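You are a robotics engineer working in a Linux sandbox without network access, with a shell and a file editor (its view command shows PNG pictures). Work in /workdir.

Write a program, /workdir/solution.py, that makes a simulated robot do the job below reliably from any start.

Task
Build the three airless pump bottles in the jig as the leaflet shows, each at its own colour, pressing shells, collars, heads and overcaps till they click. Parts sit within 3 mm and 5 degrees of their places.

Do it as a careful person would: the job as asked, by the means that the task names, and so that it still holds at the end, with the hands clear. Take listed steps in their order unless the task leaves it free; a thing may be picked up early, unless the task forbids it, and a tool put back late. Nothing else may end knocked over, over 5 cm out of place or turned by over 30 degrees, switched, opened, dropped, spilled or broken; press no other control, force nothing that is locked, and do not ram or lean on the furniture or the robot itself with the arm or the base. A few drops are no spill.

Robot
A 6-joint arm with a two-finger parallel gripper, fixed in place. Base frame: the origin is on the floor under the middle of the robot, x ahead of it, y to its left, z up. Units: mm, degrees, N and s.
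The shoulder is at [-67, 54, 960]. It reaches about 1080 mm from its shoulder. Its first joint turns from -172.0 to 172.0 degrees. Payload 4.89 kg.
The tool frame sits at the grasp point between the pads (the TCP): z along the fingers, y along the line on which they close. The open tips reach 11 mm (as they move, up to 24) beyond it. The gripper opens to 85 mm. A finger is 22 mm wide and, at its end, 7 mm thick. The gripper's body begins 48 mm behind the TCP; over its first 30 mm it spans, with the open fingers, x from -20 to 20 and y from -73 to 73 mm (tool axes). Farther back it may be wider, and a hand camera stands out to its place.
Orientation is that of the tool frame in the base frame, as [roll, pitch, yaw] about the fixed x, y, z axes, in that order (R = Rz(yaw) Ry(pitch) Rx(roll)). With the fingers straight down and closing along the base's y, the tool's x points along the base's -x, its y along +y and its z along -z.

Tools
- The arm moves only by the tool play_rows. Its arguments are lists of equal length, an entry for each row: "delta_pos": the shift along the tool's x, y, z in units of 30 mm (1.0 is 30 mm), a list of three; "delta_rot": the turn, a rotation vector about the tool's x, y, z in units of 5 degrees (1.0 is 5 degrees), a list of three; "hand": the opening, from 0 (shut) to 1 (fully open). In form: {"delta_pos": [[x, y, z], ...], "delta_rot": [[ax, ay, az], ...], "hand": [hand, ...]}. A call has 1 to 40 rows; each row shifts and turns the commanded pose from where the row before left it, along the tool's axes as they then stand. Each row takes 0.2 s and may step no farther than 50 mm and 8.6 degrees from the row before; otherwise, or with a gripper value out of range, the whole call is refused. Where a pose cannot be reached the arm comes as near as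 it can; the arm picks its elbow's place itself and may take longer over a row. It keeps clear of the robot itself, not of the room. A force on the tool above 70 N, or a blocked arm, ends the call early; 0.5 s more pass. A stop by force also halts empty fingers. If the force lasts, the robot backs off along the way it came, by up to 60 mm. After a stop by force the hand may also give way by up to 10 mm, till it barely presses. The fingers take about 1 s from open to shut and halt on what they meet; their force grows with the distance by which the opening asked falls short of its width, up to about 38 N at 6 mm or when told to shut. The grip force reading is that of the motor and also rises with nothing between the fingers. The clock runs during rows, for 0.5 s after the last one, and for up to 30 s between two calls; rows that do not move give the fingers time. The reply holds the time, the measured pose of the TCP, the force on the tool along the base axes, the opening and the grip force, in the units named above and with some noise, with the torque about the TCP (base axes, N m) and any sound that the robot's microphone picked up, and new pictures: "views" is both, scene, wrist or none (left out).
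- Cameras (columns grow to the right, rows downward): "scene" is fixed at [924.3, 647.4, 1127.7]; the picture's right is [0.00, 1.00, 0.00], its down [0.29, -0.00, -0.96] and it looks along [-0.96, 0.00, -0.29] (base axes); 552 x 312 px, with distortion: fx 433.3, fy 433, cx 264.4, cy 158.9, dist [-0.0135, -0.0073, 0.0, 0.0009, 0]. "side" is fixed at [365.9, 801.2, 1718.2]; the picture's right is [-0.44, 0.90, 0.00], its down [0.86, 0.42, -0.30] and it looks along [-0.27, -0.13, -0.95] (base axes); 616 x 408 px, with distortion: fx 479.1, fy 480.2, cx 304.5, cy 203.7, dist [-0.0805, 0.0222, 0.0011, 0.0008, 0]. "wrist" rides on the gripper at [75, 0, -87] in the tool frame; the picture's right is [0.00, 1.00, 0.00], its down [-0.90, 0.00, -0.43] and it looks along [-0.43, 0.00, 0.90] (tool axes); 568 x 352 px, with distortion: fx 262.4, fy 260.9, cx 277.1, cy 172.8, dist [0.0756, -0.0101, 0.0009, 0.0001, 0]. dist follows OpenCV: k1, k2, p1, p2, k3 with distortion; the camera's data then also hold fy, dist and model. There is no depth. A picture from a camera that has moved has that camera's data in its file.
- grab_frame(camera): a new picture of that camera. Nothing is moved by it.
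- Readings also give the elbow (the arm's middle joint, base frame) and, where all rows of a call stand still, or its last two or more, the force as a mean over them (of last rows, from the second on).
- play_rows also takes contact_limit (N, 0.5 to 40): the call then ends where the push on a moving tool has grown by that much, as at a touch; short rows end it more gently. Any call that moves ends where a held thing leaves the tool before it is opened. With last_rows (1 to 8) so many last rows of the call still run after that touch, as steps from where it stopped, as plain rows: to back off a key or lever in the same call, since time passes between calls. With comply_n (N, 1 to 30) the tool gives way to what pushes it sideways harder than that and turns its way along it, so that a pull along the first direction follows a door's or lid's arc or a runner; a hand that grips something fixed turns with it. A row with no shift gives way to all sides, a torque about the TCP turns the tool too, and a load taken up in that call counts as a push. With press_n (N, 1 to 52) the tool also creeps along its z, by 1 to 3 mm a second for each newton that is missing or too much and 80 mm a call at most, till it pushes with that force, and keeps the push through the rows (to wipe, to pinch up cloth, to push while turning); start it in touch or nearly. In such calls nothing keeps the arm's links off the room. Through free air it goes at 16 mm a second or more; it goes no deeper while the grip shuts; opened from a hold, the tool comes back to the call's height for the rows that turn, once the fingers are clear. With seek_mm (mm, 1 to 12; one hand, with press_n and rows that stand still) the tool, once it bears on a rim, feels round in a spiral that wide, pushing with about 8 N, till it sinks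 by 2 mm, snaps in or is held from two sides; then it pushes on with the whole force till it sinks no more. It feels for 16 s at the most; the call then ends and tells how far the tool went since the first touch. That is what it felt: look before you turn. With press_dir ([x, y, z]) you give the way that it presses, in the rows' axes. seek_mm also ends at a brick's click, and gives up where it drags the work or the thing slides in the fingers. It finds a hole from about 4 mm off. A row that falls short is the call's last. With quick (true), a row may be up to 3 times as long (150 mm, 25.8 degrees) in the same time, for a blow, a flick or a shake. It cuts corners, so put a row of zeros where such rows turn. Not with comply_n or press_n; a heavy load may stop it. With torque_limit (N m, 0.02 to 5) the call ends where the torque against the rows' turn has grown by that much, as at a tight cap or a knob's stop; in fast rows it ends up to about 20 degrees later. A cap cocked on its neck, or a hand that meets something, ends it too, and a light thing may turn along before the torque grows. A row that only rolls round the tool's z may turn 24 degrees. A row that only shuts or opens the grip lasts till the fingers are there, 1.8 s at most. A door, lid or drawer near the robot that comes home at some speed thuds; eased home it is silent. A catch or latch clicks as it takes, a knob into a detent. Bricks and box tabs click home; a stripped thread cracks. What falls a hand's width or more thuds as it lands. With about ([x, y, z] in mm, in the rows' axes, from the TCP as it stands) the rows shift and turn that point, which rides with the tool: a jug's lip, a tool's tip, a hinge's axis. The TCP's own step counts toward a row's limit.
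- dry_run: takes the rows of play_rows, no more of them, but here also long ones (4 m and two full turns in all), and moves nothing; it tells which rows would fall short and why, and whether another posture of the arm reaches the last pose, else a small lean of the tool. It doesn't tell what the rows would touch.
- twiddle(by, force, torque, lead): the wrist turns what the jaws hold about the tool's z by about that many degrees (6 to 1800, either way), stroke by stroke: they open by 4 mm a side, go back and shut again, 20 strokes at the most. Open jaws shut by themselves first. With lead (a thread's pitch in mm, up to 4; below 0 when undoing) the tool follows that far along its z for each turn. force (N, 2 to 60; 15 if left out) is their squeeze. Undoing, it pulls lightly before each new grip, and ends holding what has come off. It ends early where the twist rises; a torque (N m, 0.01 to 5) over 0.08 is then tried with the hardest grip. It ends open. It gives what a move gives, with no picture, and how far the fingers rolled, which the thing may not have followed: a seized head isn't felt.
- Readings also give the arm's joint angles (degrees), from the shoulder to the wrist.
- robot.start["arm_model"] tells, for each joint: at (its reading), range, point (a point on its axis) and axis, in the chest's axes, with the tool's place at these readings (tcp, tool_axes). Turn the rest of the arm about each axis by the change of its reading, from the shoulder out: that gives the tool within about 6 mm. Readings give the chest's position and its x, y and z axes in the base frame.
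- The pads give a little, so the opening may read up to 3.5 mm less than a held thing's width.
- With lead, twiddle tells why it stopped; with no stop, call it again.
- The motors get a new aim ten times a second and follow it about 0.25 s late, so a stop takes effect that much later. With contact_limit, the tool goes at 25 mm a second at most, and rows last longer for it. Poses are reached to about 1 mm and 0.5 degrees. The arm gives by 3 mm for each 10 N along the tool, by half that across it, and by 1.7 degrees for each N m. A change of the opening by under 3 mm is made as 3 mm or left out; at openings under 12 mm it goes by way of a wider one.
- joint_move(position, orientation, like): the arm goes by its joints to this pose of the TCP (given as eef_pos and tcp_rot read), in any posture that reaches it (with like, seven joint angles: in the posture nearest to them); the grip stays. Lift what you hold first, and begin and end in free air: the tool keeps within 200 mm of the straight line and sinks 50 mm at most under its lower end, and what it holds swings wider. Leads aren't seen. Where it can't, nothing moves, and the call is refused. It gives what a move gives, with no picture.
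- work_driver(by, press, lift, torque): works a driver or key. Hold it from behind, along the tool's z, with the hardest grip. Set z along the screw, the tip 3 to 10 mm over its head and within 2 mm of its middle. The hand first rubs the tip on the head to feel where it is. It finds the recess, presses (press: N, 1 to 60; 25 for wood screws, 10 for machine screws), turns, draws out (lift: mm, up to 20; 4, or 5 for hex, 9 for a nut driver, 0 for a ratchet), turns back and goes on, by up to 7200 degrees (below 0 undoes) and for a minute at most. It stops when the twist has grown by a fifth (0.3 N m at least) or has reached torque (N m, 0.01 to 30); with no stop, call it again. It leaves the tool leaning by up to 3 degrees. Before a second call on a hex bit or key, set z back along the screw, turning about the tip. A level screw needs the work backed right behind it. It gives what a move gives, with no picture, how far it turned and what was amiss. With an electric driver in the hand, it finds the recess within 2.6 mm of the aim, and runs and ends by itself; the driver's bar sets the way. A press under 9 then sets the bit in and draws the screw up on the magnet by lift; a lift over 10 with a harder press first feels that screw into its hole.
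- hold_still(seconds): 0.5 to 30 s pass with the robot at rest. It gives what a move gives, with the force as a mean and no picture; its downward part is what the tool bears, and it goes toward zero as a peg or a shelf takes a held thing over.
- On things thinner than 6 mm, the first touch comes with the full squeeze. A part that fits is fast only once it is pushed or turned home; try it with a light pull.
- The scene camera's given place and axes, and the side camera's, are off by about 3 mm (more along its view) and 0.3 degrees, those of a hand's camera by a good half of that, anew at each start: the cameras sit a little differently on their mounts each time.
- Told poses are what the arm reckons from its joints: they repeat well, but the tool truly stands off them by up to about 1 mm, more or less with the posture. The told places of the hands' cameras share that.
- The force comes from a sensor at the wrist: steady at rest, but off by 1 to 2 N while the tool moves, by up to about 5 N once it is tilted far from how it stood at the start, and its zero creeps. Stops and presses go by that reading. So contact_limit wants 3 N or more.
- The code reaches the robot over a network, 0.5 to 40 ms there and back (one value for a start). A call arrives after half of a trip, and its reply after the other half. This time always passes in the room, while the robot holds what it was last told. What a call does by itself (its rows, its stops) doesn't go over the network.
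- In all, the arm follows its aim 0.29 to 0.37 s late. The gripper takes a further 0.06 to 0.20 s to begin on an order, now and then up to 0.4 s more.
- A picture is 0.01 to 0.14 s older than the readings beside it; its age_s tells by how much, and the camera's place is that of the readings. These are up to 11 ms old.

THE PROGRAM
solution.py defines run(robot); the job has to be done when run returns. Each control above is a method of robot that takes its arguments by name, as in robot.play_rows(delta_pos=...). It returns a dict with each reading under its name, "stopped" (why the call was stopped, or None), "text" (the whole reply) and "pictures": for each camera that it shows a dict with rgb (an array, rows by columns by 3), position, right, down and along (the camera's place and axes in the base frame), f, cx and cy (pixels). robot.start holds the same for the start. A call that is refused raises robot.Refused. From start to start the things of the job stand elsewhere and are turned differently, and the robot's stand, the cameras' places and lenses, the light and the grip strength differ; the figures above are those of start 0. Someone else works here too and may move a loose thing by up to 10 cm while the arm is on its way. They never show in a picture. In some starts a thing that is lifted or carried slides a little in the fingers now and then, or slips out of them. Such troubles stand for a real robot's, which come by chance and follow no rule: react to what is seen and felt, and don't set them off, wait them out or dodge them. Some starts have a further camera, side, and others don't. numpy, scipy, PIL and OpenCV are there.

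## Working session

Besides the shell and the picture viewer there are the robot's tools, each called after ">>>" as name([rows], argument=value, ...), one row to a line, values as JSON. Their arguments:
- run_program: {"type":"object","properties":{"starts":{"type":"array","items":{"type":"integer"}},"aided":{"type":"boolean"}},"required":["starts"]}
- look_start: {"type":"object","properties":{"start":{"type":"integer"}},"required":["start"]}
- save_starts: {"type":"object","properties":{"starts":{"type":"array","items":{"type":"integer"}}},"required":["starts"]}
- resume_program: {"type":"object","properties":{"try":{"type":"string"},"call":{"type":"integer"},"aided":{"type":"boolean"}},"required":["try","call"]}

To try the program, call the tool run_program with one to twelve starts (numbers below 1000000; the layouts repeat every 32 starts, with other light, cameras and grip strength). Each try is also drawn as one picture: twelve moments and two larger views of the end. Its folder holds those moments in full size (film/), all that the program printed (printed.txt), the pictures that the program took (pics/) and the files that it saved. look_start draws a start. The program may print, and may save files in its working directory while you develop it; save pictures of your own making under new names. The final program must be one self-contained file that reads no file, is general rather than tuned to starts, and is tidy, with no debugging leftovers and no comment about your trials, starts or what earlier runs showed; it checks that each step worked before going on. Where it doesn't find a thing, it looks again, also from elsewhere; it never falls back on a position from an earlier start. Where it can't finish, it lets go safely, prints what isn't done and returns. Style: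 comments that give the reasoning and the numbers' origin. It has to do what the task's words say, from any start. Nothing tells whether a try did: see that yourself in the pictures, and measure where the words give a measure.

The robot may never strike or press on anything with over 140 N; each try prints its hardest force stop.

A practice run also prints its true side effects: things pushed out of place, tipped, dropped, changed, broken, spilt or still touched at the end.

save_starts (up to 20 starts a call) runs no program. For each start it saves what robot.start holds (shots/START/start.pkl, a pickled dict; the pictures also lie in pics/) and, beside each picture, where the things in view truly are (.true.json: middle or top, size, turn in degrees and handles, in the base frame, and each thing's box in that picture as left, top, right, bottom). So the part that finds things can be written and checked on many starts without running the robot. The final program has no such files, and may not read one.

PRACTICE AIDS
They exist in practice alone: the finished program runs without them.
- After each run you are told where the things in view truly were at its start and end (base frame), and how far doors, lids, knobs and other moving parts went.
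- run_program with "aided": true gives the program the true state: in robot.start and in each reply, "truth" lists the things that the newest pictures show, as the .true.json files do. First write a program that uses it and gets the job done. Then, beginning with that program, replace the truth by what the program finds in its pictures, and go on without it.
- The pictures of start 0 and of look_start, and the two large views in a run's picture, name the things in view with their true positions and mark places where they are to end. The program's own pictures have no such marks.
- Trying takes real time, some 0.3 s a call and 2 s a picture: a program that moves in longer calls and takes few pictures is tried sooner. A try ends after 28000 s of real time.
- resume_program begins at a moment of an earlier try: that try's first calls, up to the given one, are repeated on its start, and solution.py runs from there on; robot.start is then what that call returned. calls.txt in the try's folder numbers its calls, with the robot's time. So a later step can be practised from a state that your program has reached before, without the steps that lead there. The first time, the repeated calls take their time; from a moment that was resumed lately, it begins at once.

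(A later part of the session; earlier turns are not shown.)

View /workdir/v/scene.png

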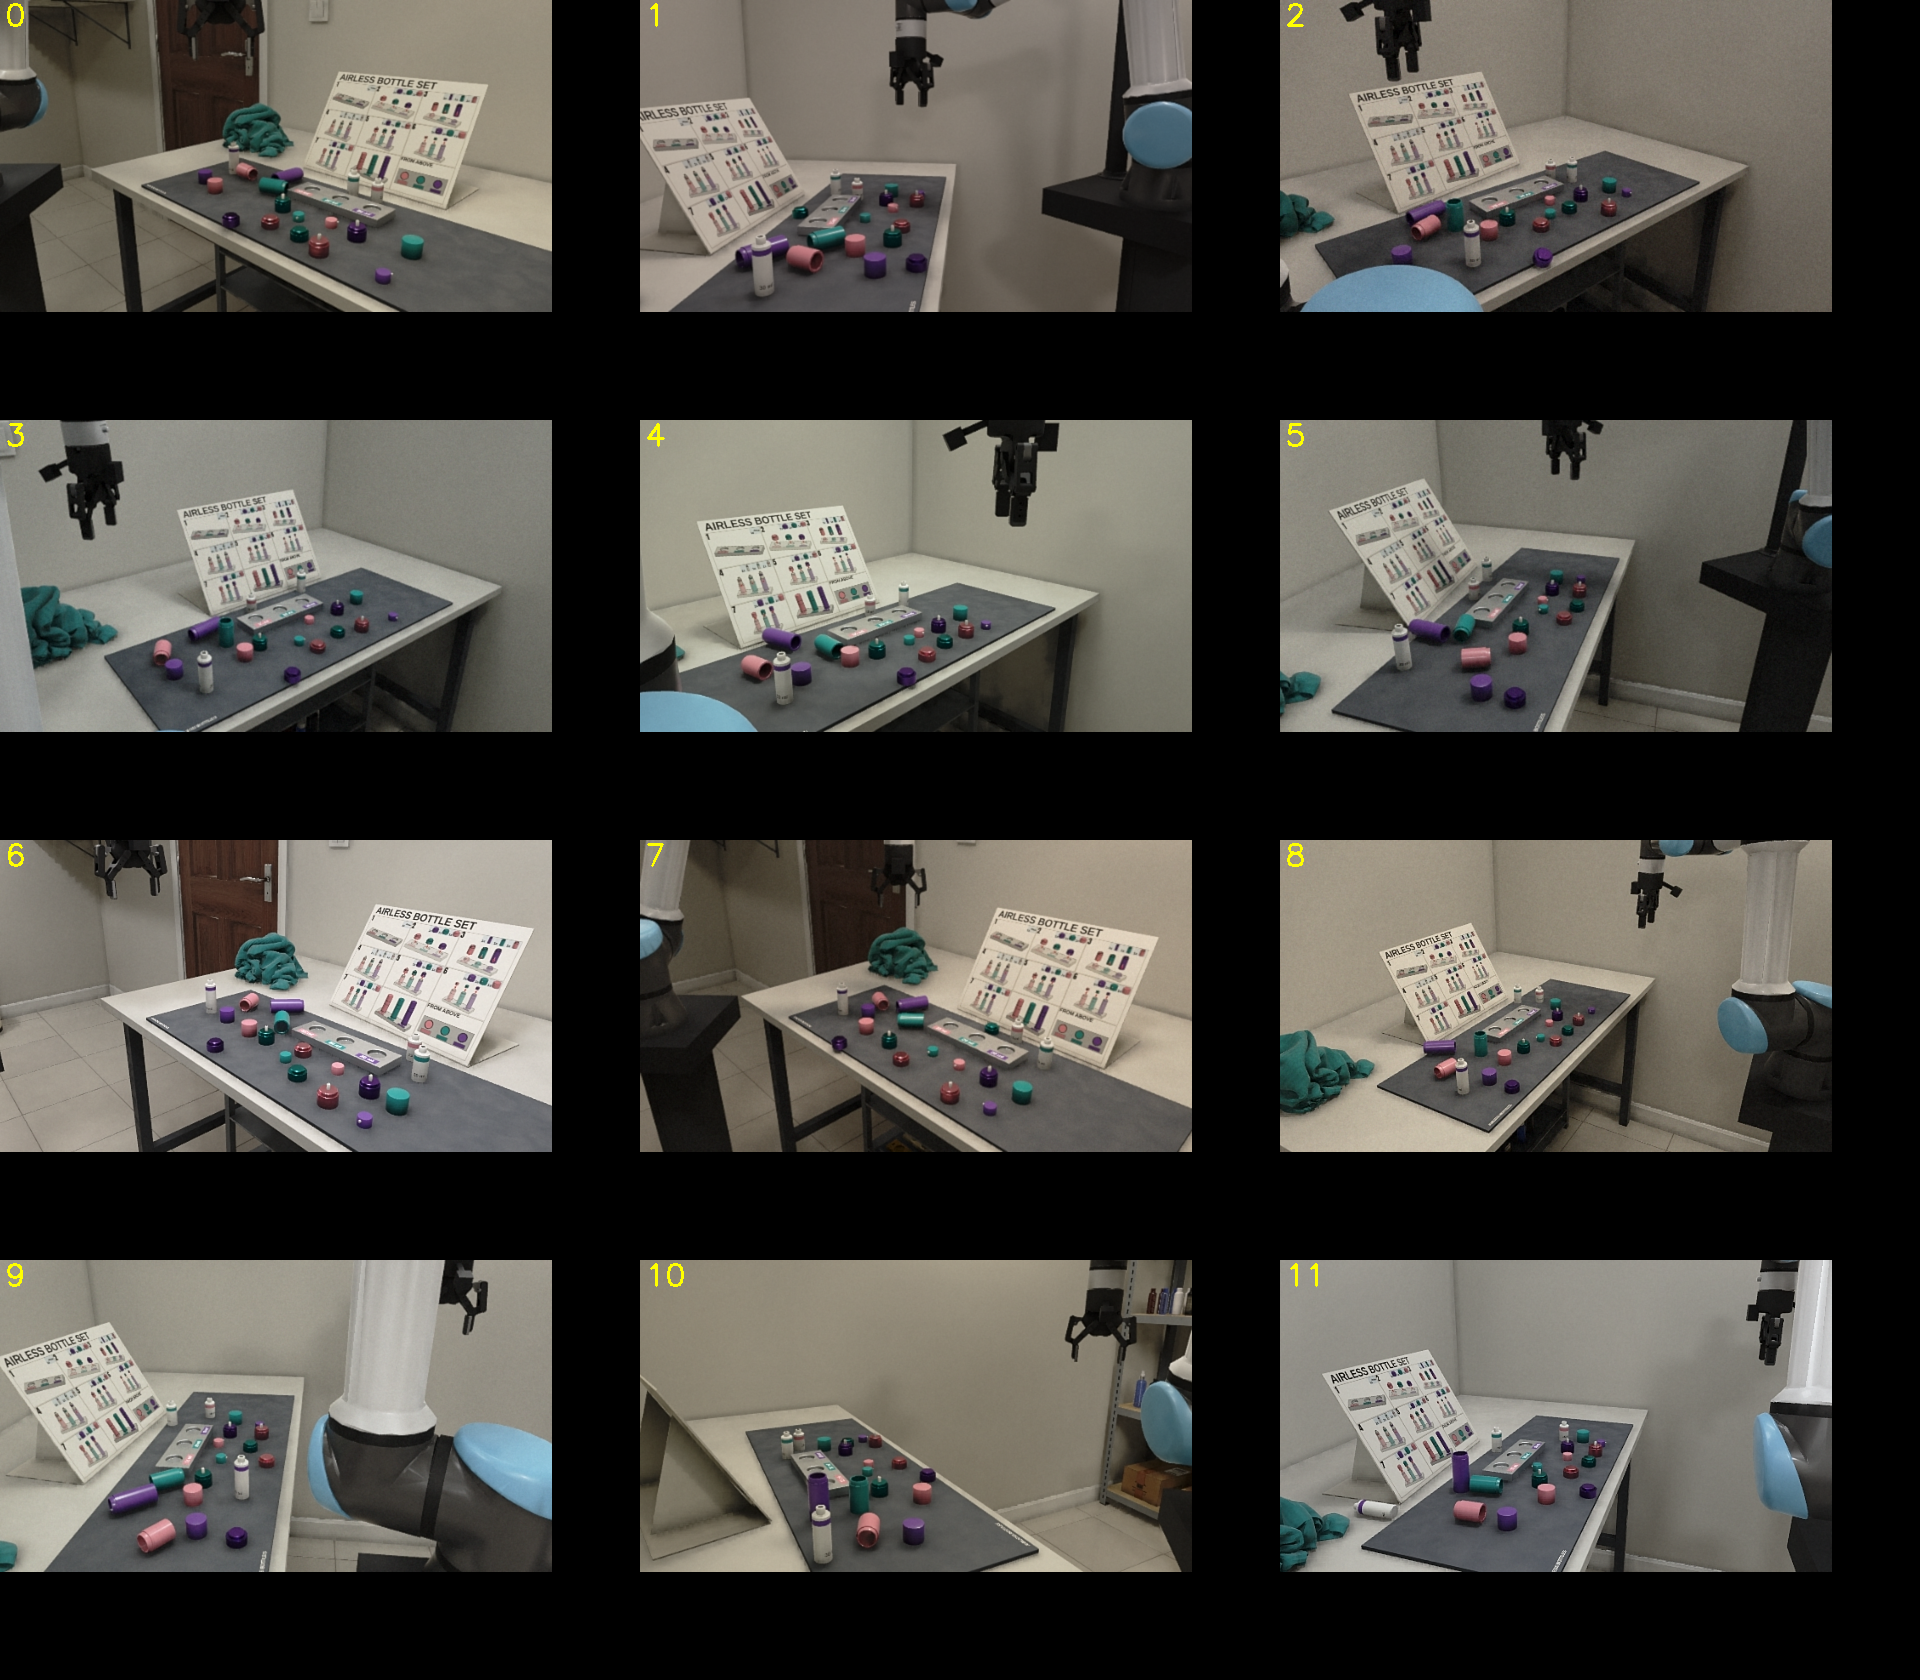

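View /workdir/v/side.png

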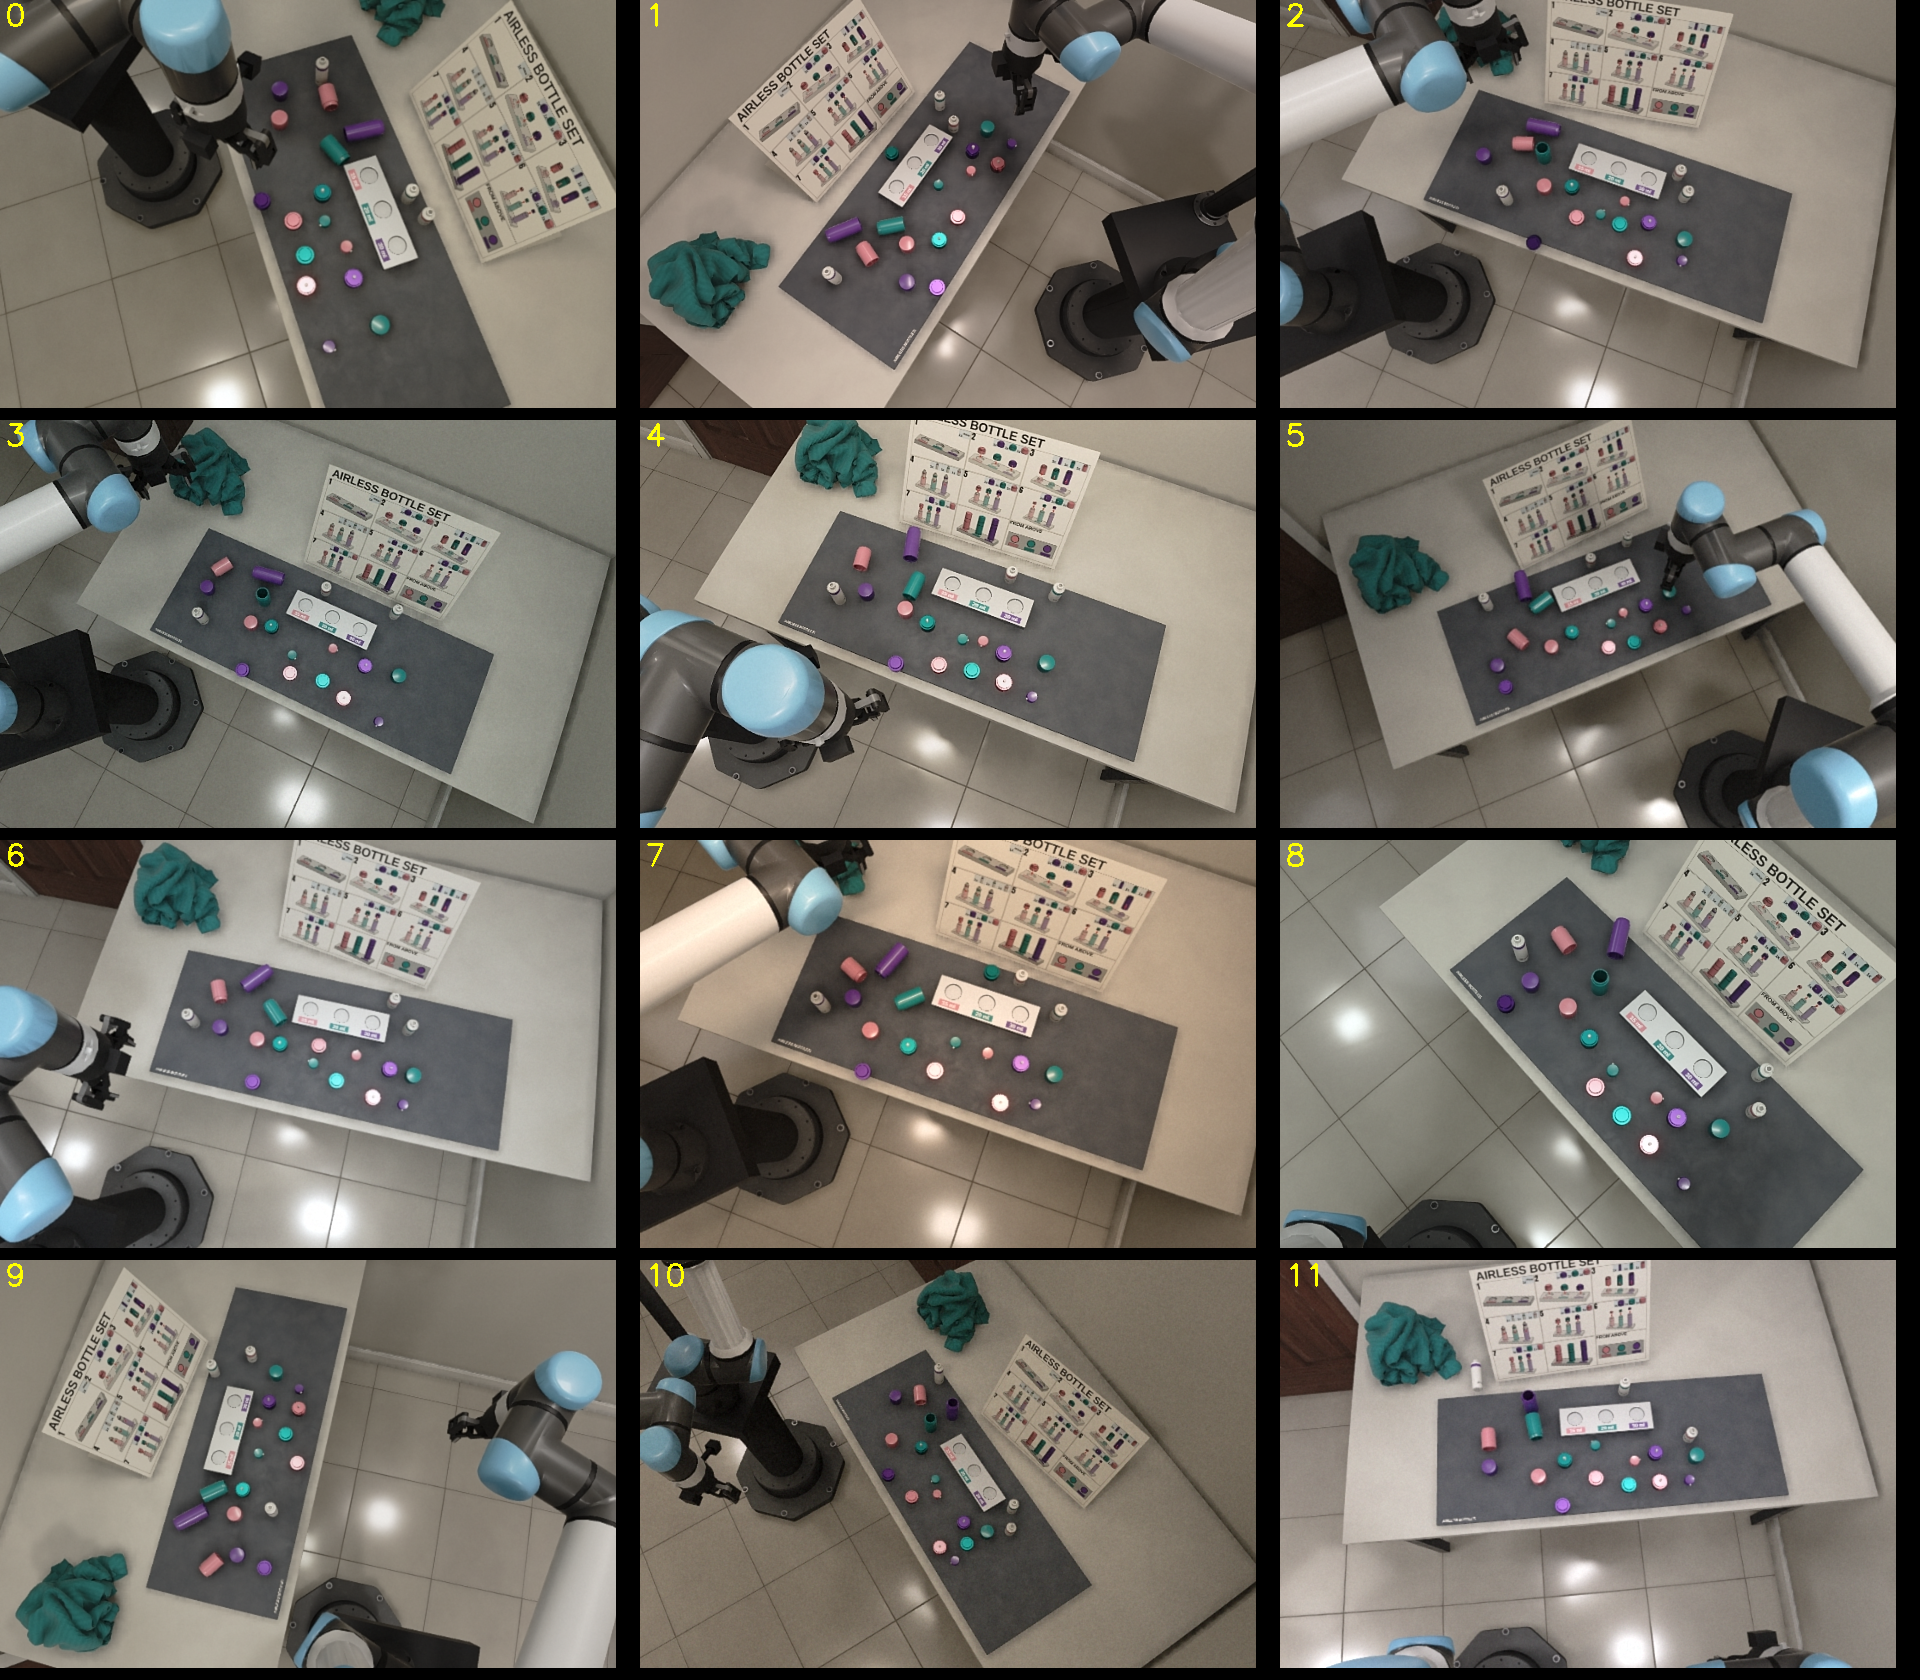

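>>> save_starts(starts=[22,23,24,25,26,27,28,29,30,31,32,33,34,43])

```text
shots/22: start.pkl, pics/000_scene.true.json, pics/000_wrist.true.json, pics/000_side.true.json
shots/23: start.pkl, pics/000_scene.true.json, pics/000_wrist.true.json, pics/000_side.true.json
shots/24: start.pkl, pics/000_scene.true.json, pics/000_wrist.true.json, pics/000_side.true.json
shots/25: start.pkl, pics/000_scene.true.json, pics/000_wrist.true.json, pics/000_side.true.json
shots/26: start.pkl, pics/000_scene.true.json, pics/000_wrist.true.json, pics/000_side.true.json
shots/27: start.pkl, pics/000_scene.true.json, pics/000_wrist.true.json, pics/000_side.true.json
shots/28: start.pkl, pics/000_scene.true.json, pics/000_wrist.true.json, pics/000_side.true.json
shots/29: start.pkl, pics/000_scene.true.json, pics/000_wrist.true.json, pics/000_side.true.json
shots/30: start.pkl, pics/000_scene.true.json, pics/000_wrist.true.json, pics/000_side.true.json
shots/31: start.pkl, pics/000_scene.true.json, pics/000_wrist.true.json, pics/000_side.true.json
shots/32: start.pkl, pics/000_scene.true.json, pics/000_wrist.true.json, pics/000_side.true.json
shots/33: start.pkl, pics/000_scene.true.json, pics/000_wrist.true.json, pics/000_side.true.json
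shots/34: start.pkl, pics/000_scene.true.json, pics/000_wrist.true.json, pics/000_side.true.json
shots/43: start.pkl, pics/000_scene.true.json, pics/000_wrist.true.json, pics/000_side.true.json
```

```bash
cd /workdir; python3 - <<'E'
import json,glob,numpy as np,pickle,os
for s in list(range(35))+[43]:
    T={}
    for f in glob.glob(f'/workdir/shots/{s}/pics/*.true.json'):
        for t in json.load(open(f))['things']: T[t['name']]=t
    d=pickle.load(open(f'shots/{s}/start.pkl','rb'))
    r=[np.hypot(*t['centre'][:2]) for t in T.values()]
    print(s,len(T),list(d['pictures']),'r %d..%d'%(min(r),max(r)),[ (n,t['tilt'],t['foot_top_z'][0]) for n,t in T.items() if (t['tilt']!=0 and not ('shell' in n and t['tilt']==90)) or t['foot_top_z'][0]!=748], 'standing',[n.split()[0] for n,t in T.items() if 'shell' in n and t['tilt']!=90])
E
```

```text
0 16 ['scene', 'wrist', 'side'] r 533..941 [] standing []
1 16 ['scene', 'wrist', 'side'] r 568..864 [] standing []
2 16 ['scene', 'wrist', 'side'] r 462..886 [('purple bottle foot', 25, 736.0)] standing ['teal']
3 16 ['scene', 'wrist', 'side'] r 454..953 [] standing ['teal']
4 16 ['scene', 'wrist', 'side'] r 496..993 [] standing []
5 16 ['scene', 'wrist', 'side'] r 596..1002 [('pink outer shell', 90, 746.0), ('teal outer shell', 90, 746.0), ('purple outer shell', 91, 743.0)] standing ['purple']
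6 16 ['scene', 'wrist', 'side'] r 619..1023 [] standing []
7 16 ['scene', 'wrist', 'side'] r 428..888 [('teal outer shell', 90, 744.0), ('purple outer shell', 90, 746.0)] standing []
8 16 ['scene', 'wrist', 'side'] r 668..953 [] standing ['teal']
9 16 ['scene', 'wrist', 'side'] r 393..919 [] standing []
10 16 ['scene', 'wrist', 'side'] r 565..985 [] standing ['teal', 'purple']
11 16 ['scene', 'wrist', 'side'] r 598..944 [('long refill', 90, 735.0), ('pink outer shell', 90, 747.0), ('teal outer shell', 90, 742.0)] standing ['purple']
12 16 ['scene', 'wrist', 'side'] r 477..1001 [] standing []
13 16 ['scene', 'wrist', 'side'] r 421..942 [] standing ['pink']
14 16 ['scene', 'wrist', 'side'] r 564..926 [] standing ['purple']
15 16 ['scene', 'wrist', 'side'] r 534..953 [] standing []
16 16 ['scene', 'wrist', 'side'] r 587..1046 [('purple bottle foot', 21, 737.0), ('pink outer shell', 90, 746.0), ('purple outer shell', 90, 746.0)] standing ['teal']
17 16 ['scene', 'wrist', 'side'] r 596..977 [] standing ['teal']
18 16 ['scene', 'wrist', 'side'] r 492..1009 [] standing []
19 16 ['scene', 'wrist', 'side'] r 652..950 [] standing ['teal']
20 16 ['scene', 'wrist', 'side'] r 602..1005 [('pink outer shell', 90, 744.0), ('purple outer shell', 89, 743.0)] standing ['teal', 'purple']
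21 16 ['scene', 'wrist', 'side'] r 506..930 [('purple bottle foot', 24, 738.0)] standing []
22 16 ['scene', 'wrist', 'side'] r 494..853 [] standing ['purple']
23 16 ['scene', 'wrist', 'side'] r 463..961 [] standing ['purple']
24 16 ['scene', 'wrist', 'side'] r 443..957 [] standing []
25 16 ['scene', 'wrist', 'side'] r 583..1031 [('purple bottle foot', 22, 738.0), ('long refill', 90, 736.0)] standing ['pink', 'teal', 'purple']
26 16 ['scene', 'wrist', 'side'] r 492..952 [] standing ['teal']
27 16 ['scene', 'wrist', 'side'] r 595..916 [('purple bottle foot', 26, 736.0), ('long refill', 0, 740.0)] standing ['purple']
28 16 ['scene', 'wrist', 'side'] r 530..1001 [] standing []
29 16 ['scene', 'wrist', 'side'] r 602..1065 [] standing []
30 16 ['scene', 'wrist', 'side'] r 483..975 [] standing ['purple']
31 16 ['scene', 'wrist', 'side'] r 578..1072 [] standing []
32 16 ['scene', 'wrist', 'side'] r 533..941 [] standing []
33 16 ['scene', 'wrist', 'side'] r 568..864 [] standing []
34 16 ['scene', 'wrist', 'side'] r 462..886 [('purple bottle foot', 25, 736.0)] standing ['teal']
43 16 ['scene', 'wrist', 'side'] r 598..944 [('long refill', 90, 735.0), ('pink outer shell', 90, 747.0), ('teal outer shell', 90, 742.0)] standing ['purple']
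```

```bash
cd /workdir; python3 - <<'E'
import cv2,numpy as np,pickle,json,glob
ims=[]
for s in range(12,32):
    a=cv2.imread(f'shots/{s}/pics/000_side.png')
    b=cv2.resize(a,(500,331),interpolation=cv2.INTER_AREA)
    cv2.putText(b,str(s),(5,25),0,1,(0,255,255),2)
    ims.append(b)
cv2.imwrite(f'v/side.png',np.vstack([np.hstack(ims[i:i+4]) for i in range(0,20,4)]))
E
```

```text
(no output)
```

View /workdir/v/side.png

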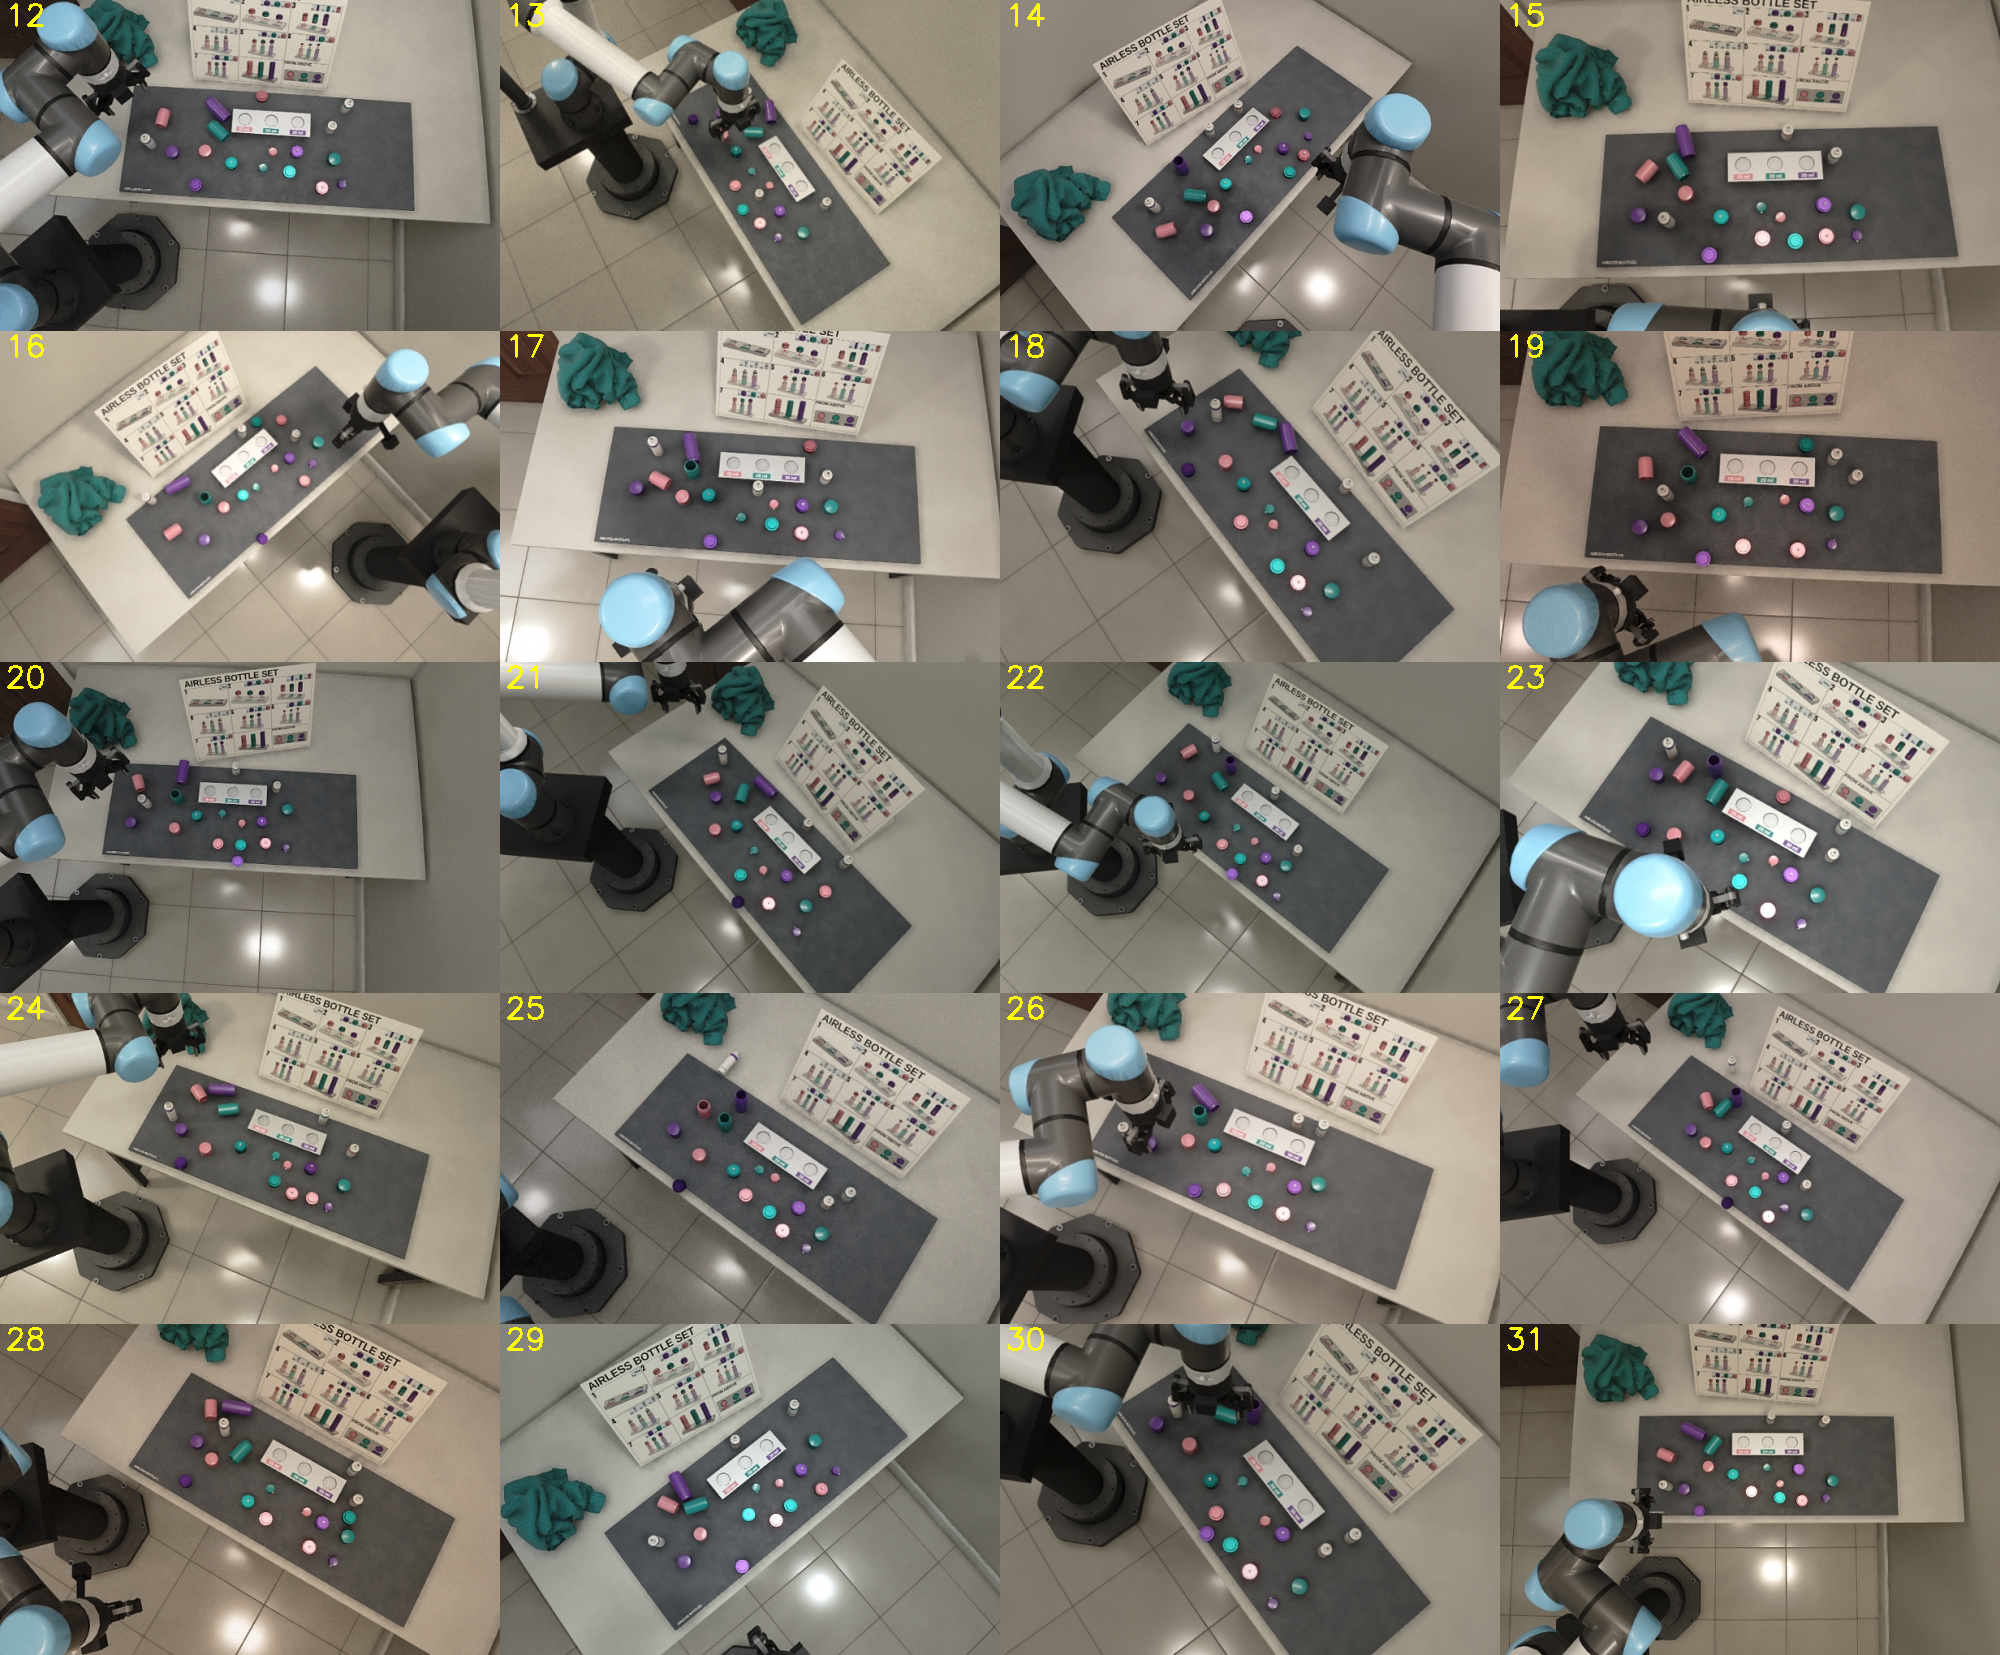

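```bash
cd /workdir; python3 - <<'E'
import json,glob,numpy as np,pickle,os
np.set_printoptions(precision=1,suppress=True,linewidth=200)
for s in list(range(32)):
    T={}
    for f in glob.glob(f'/workdir/shots/{s}/pics/*.true.json'):
        for t in json.load(open(f))['things']: T[t['name']]=t
    r=sorted([(int(np.hypot(t['centre'][0]-60,t['centre'][1])),n) for n,t in T.items()])[::-1]
    az=[np.degrees(np.arctan2(t['centre'][1],t['centre'][0]-60)) for t in T.values()]
    print(s,r[:4],r[-1],'az %d..%d'%(min(az),max(az)))
for s in (0,1,9):
    d=pickle.load(open(f'shots/{s}/start.pkl','rb')); print(d['arm_model'])
E
pip list 2>/dev/null | head -40
```

```text
0 [(926, 'teal overcap'), (906, 'short refill'), (859, 'medium refill'), (832, 'purple pump collar')] (542, 'pink overcap') az 75..113
1 [(808, 'purple outer shell'), (806, 'long refill'), (779, 'teal bottle foot'), (766, 'medium refill')] (528, 'pink pump collar') az -57..-14
2 [(880, 'short refill'), (872, 'medium refill'), (834, 'teal overcap'), (763, 'purple pump collar')] (466, 'long refill') az 73..108
3 [(947, 'medium refill'), (913, 'teal overcap'), (832, 'purple pump collar'), (795, 'short refill')] (463, 'long refill') az 73..112
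4 [(984, 'medium refill'), (913, 'teal overcap'), (900, 'short refill'), (822, 'purple pump collar')] (503, 'long refill') az 71..105
5 [(943, 'long refill'), (895, 'purple outer shell'), (823, 'teal outer shell'), (814, 'pink outer shell')] (544, 'pink pump collar') az -37..2
6 [(985, 'short refill'), (971, 'medium refill'), (912, 'teal overcap'), (871, 'purple pump collar')] (584, 'purple bottle foot') az 40..77
7 [(881, 'medium refill'), (843, 'short refill'), (826, 'teal overcap'), (797, 'teal bottle foot')] (430, 'purple bottle foot') az 74..114
8 [(895, 'purple outer shell'), (886, 'medium refill'), (834, 'short refill'), (833, 'pink outer shell')] (608, 'pink bottle foot') az -14..27
9 [(871, 'medium refill'), (869, 'short refill'), (793, 'teal overcap'), (721, 'purple pump collar')] (361, 'purple bottle foot') az 28..71
10 [(971, 'short refill'), (954, 'medium refill'), (916, 'teal overcap'), (883, 'teal bottle foot')] (561, 'pink overcap') az 69..109
11 [(892, 'medium refill'), (871, 'short refill'), (850, 'long refill'), (838, 'teal overcap')] (546, 'purple bottle foot') az -47..-4
12 [(991, 'medium refill'), (913, 'short refill'), (870, 'teal overcap'), (818, 'pink bottle foot')] (487, 'purple bottle foot') az 70..111
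13 [(893, 'medium refill'), (864, 'teal overcap'), (767, 'purple pump collar'), (731, 'pink pump collar')] (384, 'purple bottle foot') az 25..64
14 [(889, 'short refill'), (861, 'pink bottle foot'), (850, 'teal overcap'), (826, 'medium refill')] (530, 'purple bottle foot') az 39..81
15 [(922, 'medium refill'), (903, 'teal overcap'), (865, 'short refill'), (838, 'purple pump collar')] (495, 'long refill') az -71..-37
16 [(999, 'long refill'), (924, 'purple outer shell'), (906, 'pink outer shell'), (819, 'teal outer shell')] (530, 'pink pump collar') az 7..44
17 [(971, 'long refill'), (918, 'purple outer shell'), (891, 'pink outer shell'), (858, 'teal outer shell')] (571, 'pink pump collar') az 58..88
18 [(995, 'medium refill'), (928, 'teal overcap'), (906, 'short refill'), (851, 'purple pump collar')] (486, 'purple bottle foot') az 71..109
19 [(924, 'purple outer shell'), (907, 'pink outer shell'), (875, 'teal bottle foot'), (843, 'teal outer shell')] (612, 'pink pump collar') az 39..74
20 [(993, 'short refill'), (983, 'teal overcap'), (916, 'medium refill'), (886, 'purple pump collar')] (608, 'long refill') az 68..104
21 [(925, 'medium refill'), (876, 'pink bottle foot'), (826, 'teal overcap'), (808, 'short refill')] (516, 'pink overcap') az 72..120
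22 [(842, 'short refill'), (806, 'teal overcap'), (787, 'medium refill'), (740, 'purple pump collar')] (503, 'pink overcap') az 72..118
23 [(955, 'medium refill'), (914, 'short refill'), (870, 'teal overcap'), (832, 'pink bottle foot')] (465, 'purple bottle foot') az 72..111
24 [(945, 'short refill'), (903, 'medium refill'), (888, 'teal overcap'), (806, 'purple pump collar')] (441, 'purple bottle foot') az 72..110
25 [(987, 'medium refill'), (928, 'short refill'), (899, 'teal overcap'), (863, 'long refill')] (547, 'purple bottle foot') az 39..77
26 [(910, 'medium refill'), (862, 'short refill'), (844, 'teal overcap'), (784, 'purple pump collar')] (469, 'long refill') az 34..74
27 [(900, 'teal overcap'), (896, 'short refill'), (861, 'medium refill'), (827, 'purple pump collar')] (597, 'pink overcap') az 74..113
28 [(992, 'medium refill'), (985, 'short refill'), (966, 'teal bottle foot'), (957, 'teal overcap')] (522, 'purple bottle foot') az 69..103
29 [(1023, 'medium refill'), (930, 'teal overcap'), (921, 'short refill'), (840, 'purple pump collar')] (568, 'purple bottle foot') az 39..76
30 [(965, 'medium refill'), (910, 'short refill'), (883, 'teal overcap'), (804, 'purple pump collar')] (497, 'long refill') az 71..110
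31 [(1032, 'short refill'), (930, 'medium refill'), (907, 'teal overcap'), (853, 'purple pump collar')] (546, 'purple bottle foot') az 39..76
{'at': [66.72, 10.89, 0.0, 86.33, 97.15, 89.95, 66.73], 'range': [[-170.0, 170.0], [-95.0, 112.0], [0.0, 0.0], [2.0, 164.0], [-66.0, 273.0], [-170.0, 170.0], [-175.0, 175.0]], 'point': [[60.0, 0.0, 0.0], [-66.8, 54.5, 0.0], [-66.8, 54.5, 0.0], [85.3, 76.5, 417.3], [239.0, 433.8, 368.1], [122.3, 483.9, 368.1], [161.7, 575.7, 267.9]], 'axis': [[0.0, 0.0, 1.0], [-0.9186, 0.3952, 0.0], [0.0, 0.0, 0.0], [-0.9186, 0.3952, 0.0], [0.9186, -0.3952, 0.0], [-0.3952, -0.9186, 0.0013], [-0.0014, -0.0008, -1.0]], 'slides': [False, False, False, False, False, False, False], 'tcp': [161.5, 575.6, 125.9], 'tool_axes': [[-1.0, 0.0001, 0.0014], [0.0001, 1.0, -0.0008], [-0.0014, -0.0008, -1.0]]}
{'at': [-70.1, 9.81, 0.0, 100.6, 110.51, 90.03, -70.02], 'range': [[-170.0, 170.0], [-95.0, 112.0], [0.0, 0.0], [2.0, 164.0], [-66.0, 273.0], [-170.0, 170.0], [-175.0, 175.0]], 'point': [[60.0, 0.0, 0.0], [189.8, 47.0, 0.0], [189.8, 47.0, 0.0], [91.2, -65.7, 418.8], [216.3, -411.2, 282.1], [335.7, -367.9, 282.1], [369.7, -462.1, 182.2]], 'axis': [[0.0, 0.0, 1.0], [0.9403, 0.3404, 0.0], [0.0, 0.0, 0.0], [0.9403, 0.3404, 0.0], [-0.9403, -0.3404, 0.0], [-0.3404, 0.9403, -0.0016], [0.0001, -0.0017, -1.0]], 'slides': [False, False, False, False, False, False, False], 'tcp': [369.7, -462.4, 40.2], 'tool_axes': [[-1.0, 0.0014, -0.0001], [0.0014, 1.0, -0.0017], [0.0001, -0.0017, -1.0]]}
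{'at': [-21.3, 0.18, 0.0, 103.27, 103.46, 90.01, -21.25], 'range': [[-170.0, 170.0], [-95.0, 112.0], [0.0, 0.0], [2.0, 164.0], [-66.0, 273.0], [-170.0, 170.0], [-175.0, 175.0]], 'point': [[60.0, 0.0, 0.0], [110.1, 128.6, 0.0], [110.1, 128.6, 0.0], [63.8, 6.0, 425.0], [419.0, -132.4, 333.8], [465.1, -14.1, 333.8], [558.3, -50.4, 233.8]], 'axis': [[0.0, 0.0, 1.0], [0.3632, 0.9317, 0.0], [0.0, 0.0, 0.0], [0.3632, 0.9317, 0.0], [-0.3632, -0.9317, 0.0], [-0.9317, 0.3632, -0.0001], [0.0001, -0.0002, -1.0]], 'slides': [False, False, False, False, False, False, False], 'tcp': [558.3, -50.5, 91.8], 'tool_axes': [[-1.0, 0.0007, -0.0001], [0.0007, 1.0, -0.0002], [0.0001, -0.0002, -1.0]]}
```

```bash
mkdir -p /workdir/dev; cd /workdir; cat > dev/lib0.py <<'E'
import numpy as np, pickle, os
from scipy.spatial.transform import Rotation as Rot
np.set_printoptions(precision=2,suppress=True,linewidth=200)
UP=np.array([0,0,1.])
def unit(v): v=np.asarray(v,float); return v/np.linalg.norm(v)
def rv(v): return Rot.from_rotvec(v).as_matrix()
def tool(az,tilt=0.):
    """camera side (tool x) towards azimuth az; tilt>0 lifts the camera side (fingers point towards az)"""
    a,t=np.radians([az,tilt]); h=np.array([np.cos(a),np.sin(a),0])
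    z=-UP*np.cos(t)+h*np.sin(t); x=h*np.cos(t)+UP*np.sin(t)
    return np.column_stack([x,np.cross(z,x),z])
def ik(p,R):
    z=R[:,2]; W=np.asarray(p,float)-242*z-[60,0,960]
    r=np.hypot(W[0],W[1])
    if r<140: return None
    q1=np.arctan2(W[1],W[0])-np.arcsin(134/r)
    u=np.array([np.cos(q1),np.sin(q1),0]); n=np.array([-u[1],u[0],0])
    d=unit(-np.cross(n,z)); q6=np.arccos(np.clip(z@n,-1,1))
    b=np.arctan2(d@u,d[2]); P=W-100*d; px,pz=P@u,P[2]
    c=(px*px+pz*pz-425**2-392**2)/(2*425*392)
    if abs(c)>1: return None
    q4=np.arccos(c); q2=np.arctan2(px,pz)-np.arctan2(392*np.sin(q4),425+392*c)
    q5=q2+q4+np.pi/2-b
    q7=np.arctan2(R[:,0]@np.cross(z,-d),R[:,0]@-d)
    return np.degrees([q1,q2,0,q4,q5,q6,q7])
class Arm:
    def __init__(s,robot):
        s.r=robot; s.hand=1.; s.take(robot.start); s.p,s.R=s.mp.copy(),s.mR.copy(); s.n=0
        s.hand=1. if robot.start['width']>84 else 0.
    def take(s,o):
        s.o=o
        if 'eef_pos' in o:
            s.mp=np.array(o['eef_pos'],float); s.mR=Rot.from_euler('xyz',o['tcp_rot'],degrees=True).as_matrix()
        return o
    def rows(s,poses,hand=None,**kw):
        if hand is not None: s.hand=hand
        dp,dr=[],[]; p,R=s.p,s.R
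        for q,Q in poses:
            dp.append((R.T@(q-p)/30).tolist()); dr.append((Rot.from_matrix(R.T@Q).as_rotvec(degrees=True)/5).tolist()); p,R=q,Q
        o=s.r.play_rows(delta_pos=dp,delta_rot=dr,hand=[s.hand]*len(dp),**kw)
        s.take(o); s.p,s.R=np.array(p),R
        if o['stopped']: s.p,s.R=s.mp.copy(),s.mR.copy()
        return o
    def line(s,p,R=None,step=40,rest=1,**kw):
        p=np.array(p,float); R=s.R if R is None else R
        w=Rot.from_matrix(R@s.R.T).as_rotvec()
        n=int(max(1,np.ceil(np.linalg.norm(p-s.p)/step),np.ceil(np.degrees(np.linalg.norm(w))/8)))
        ps=[(s.p+(p-s.p)*k/n,rv(w*k/n)@s.R) for k in range(1,n+1)]+[(p,R)]*rest
        while len(ps)>40:
            s.rows(ps[:40]); ps=ps[40:]
        return s.rows(ps,**kw)
    def say(s,tag=''):
        o=s.o
        print(tag,'t',o['time'],'p',s.mp,'err',s.mp-s.p,'rerr',Rot.from_matrix(s.mR@s.R.T).as_rotvec(degrees=True),'F',o['ft_force'],'T',o['ft_torque'],'w',o['width'],o['grasp_force'],o['stopped'])
CAM=np.array([75,0,-87.])
def look_pose(target,az,tilt,dist):
    R=tool(az,tilt); along=R@unit([-0.4285,0,0.9036])
    return np.array(target)-along*dist-R@CAM,R
E
cat > solution.py <<'E'
import sys,os
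sys.path.insert(0,'/workdir/dev')
from lib0 import *
def run(robot):
    print(os.getcwd(), [a for a in dir(robot) if not a.startswith('_')])
    print(robot.start.keys()); print(len(robot.start['truth']), [t['name'] for t in robot.start['truth']])
    a=Arm(robot); print(ik(a.p,a.R))
    # leaflet, start 0: camera on the robot's side
    az=-45
    for tg,tilt,d in [((-40,760,760),0,330),((-150,930,850),-20,380),((-150,930,850),-25,260)]:
        p,R=look_pose(tg,az,tilt,d); print(p,ik(p,R))
        o=a.line(p,R,views='wrist'); a.say(); 
    print(o['text']); print([t['name'] for t in o['truth']])
    o=robot.grab_frame(camera='wrist'); print(o.keys(), o['text'])
E
python3 - <<'E'
import sys; sys.path.insert(0,'/workdir/dev')
from lib0 import *
import cv2
d=pickle.load(open('/workdir/shots/0/start.pkl','rb'))
print(ik(d['eef_pos'],Rot.from_euler('xyz',d['tcp_rot'],degrees=True).as_matrix()),d['joint angles'])
def ray(c,u,v):
    K=np.array([[c['f'],0,c['cx']],[0,c['fy'],c['cy']],[0,0,1]])
    x,y=cv2.undistortPoints(np.array([[[u,v]]],float),K,c['dist'])[0,0]
    return unit(x*c['right']+y*c['down']+c['along'])
def tri(a,b):
    A=np.zeros((3,3));B=np.zeros(3)
    for c,uv in ((d['pictures']['scene'],a),(d['pictures']['side'],b)):
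        r=ray(c,*uv); M=np.eye(3)-np.outer(r,r); A+=M;B+=M@c['position']
    return np.linalg.solve(A,B)
S=lambda x,y:(190+(x+.5)/4.5-.5,60+(y+.5)/4.5-.5); D=lambda x,y:(230+(x+.5)/3-.5,(y+.5)/3-.5)
print('leaflet',tri(S(512,482),D(538,272)),tri(S(1152,668),D(755,788)),tri(S(670,52),D(845,2)),tri(S(1342,110),D(1165,620)))
print('jig',tri(S(440,585),D(341,495)),tri(S(838,722),D(465,808)),tri(S(925,672),D(563,772)),tri(S(530,550),D(437,467)))
print('pockets',tri(S(550,580),D(417,526)),tri(S(677,620),D(458,628)),tri(S(820,662),D(502,735)))
E
```

```text
[66.73 10.86  0.   86.38 97.2  89.91 66.73] [66.7, 10.9, 0.0, 86.3, 97.1, 89.9, 66.7]
leaflet [-265.8   763.24  739.57] [  43.04 1051.45  743.44] [-364.09  871.1  1001.8 ] [ -54.86 1155.88 1004.01]
jig [-18.54 704.67 763.98] [148.06 871.46 763.79] [ 97.25 922.73 765.28] [-68.78 756.94 764.69]
pockets [-20.39 762.42 765.84] [ 36.2  818.54 766.46] [ 92.89 875.18 768.48]
```

```bash
cd /workdir; cat > solution.py <<'E'
import sys,os
sys.path.insert(0,'/workdir/dev')
from lib0 import *
def run(robot):
    print(os.getcwd(), [a for a in dir(robot) if not a.startswith('_')])
    print(robot.start.keys()); print(len(robot.start['truth']), [t['name'] for t in robot.start['truth']])
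    a=Arm(robot); print(ik(a.p,a.R))
    az=-47
    A,B,C=np.array([-265.8,763.2,740]),np.array([43,1051.4,743]),np.array([-364,871,1002])
    L=lambda u,v:A+(B-A)*u+(C-A)*v
    for tg,tilt,d in [((36,780,760),0,330),(L(.5,.45),-35,330),(L(.83,.45),-38,165),(L(.5,.45),-38,165),(L(.17,.45),-38,165),(L(.17,.2),-20,185),(L(.5,.2),-20,190),(L(.5,.72),-38,165),(L(.83,.72),-38,165)]:
        p,R=look_pose(tg,az,tilt,d); print(p,ik(p,R))
        o=a.line(p,R,views='wrist'); a.say(); 
    print(o['text']); print([t['name'] for t in o['truth']])
    o=robot.grab_frame(camera='wrist'); print(o.keys(), o['text'])
E
python3 - <<'E'
import sys; sys.path.insert(0,'/workdir/dev')
from lib0 import *
az=-47
A,B,C=np.array([-265.8,763.2,740]),np.array([43,1051.4,743]),np.array([-364,871,1002])
L=lambda u,v:A+(B-A)*u+(C-A)*v
n=unit(np.cross(B-A,C-A))
for tg,tilt,d in [((36,780,760),0,330),(L(.5,.45),-35,330),(L(.83,.45),-38,165),(L(.5,.45),-38,165),(L(.17,.45),-38,165),(L(.17,.2),-20,185),(L(.5,.2),-20,190),(L(.5,.72),-38,165),(L(.83,.72),-38,165)]:
    p,R=look_pose(tg,az,tilt,d); print(p,p+R@CAM,(p-A)@n,ik(p,R))
E
```

```text
[ 81.28 731.44 971.17] [ 132.43  676.59 1058.17] 338.8323105779802 [ 77.78  34.34   0.    70.1  104.44  90.   -55.22]
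[-35.89 827.45 994.3 ] [  40.04  746.02 1022.55] 218.96235950990015 [ 79.46  37.17   0.    74.47 134.23  62.53 -47.95]
[ -29.93 1025.44  911.96] [ 46.91 943.04 934.34] 55.51814014081485 None
[-131.83  930.33  910.97] [-55.   847.94 933.35] 55.51814014081477 [ 86.94  57.62   0.    52.3  138.39  63.68 -39.28]
[-233.74  835.23  909.98] [-156.9   752.83  932.36] 55.51814014081474 [ 94.54  47.82   0.    72.33 151.61  67.49 -32.04]
[-211.51  810.77  866.77] [-143.15  737.46  922.88] 63.38013744363382 [ 96.11  49.02   0.    67.09 132.34  78.15 -35.2 ]
[-107.18  903.27  871.28] [-38.82 829.97 927.38] 68.19755349589114 [ 88.42  59.12   0.    46.35 120.    76.11 -42.81]
[-158.35  959.44  981.71] [ -81.51  877.04 1004.09] 55.51814014081479 [ 88.84  60.84   0.    35.55 125.65  64.6  -37.43]
[ -56.44 1054.55  982.7 ] [  20.39  972.15 1005.08] 55.51814014081484 None
```

```bash
cd /workdir; sed -i 's/(L(.83,.45),-38,165)/(L(.8,.45),-45,175)/; s/,(L(.83,.72),-38,165)//' solution.py; python3 - <<'E'
import sys; sys.path.insert(0,'/workdir/dev')
from lib0 import *
A,B,C=np.array([-265.8,763.2,740]),np.array([43,1051.4,743]),np.array([-364,871,1002])
L=lambda u,v:A+(B-A)*u+(C-A)*v
n=unit(np.cross(B-A,C-A))
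p,R=look_pose(L(.8,.45),-47,-45,175); print(p,p+R@CAM,(p-A)@n,ik(p,R))
E
```

```text
[ -28.66 1005.5   910.6 ] [ 49.46 921.72 919.09] 68.39530814719832 [ 79.42  70.1    0.    30.79 131.59  55.32 -43.78]
```

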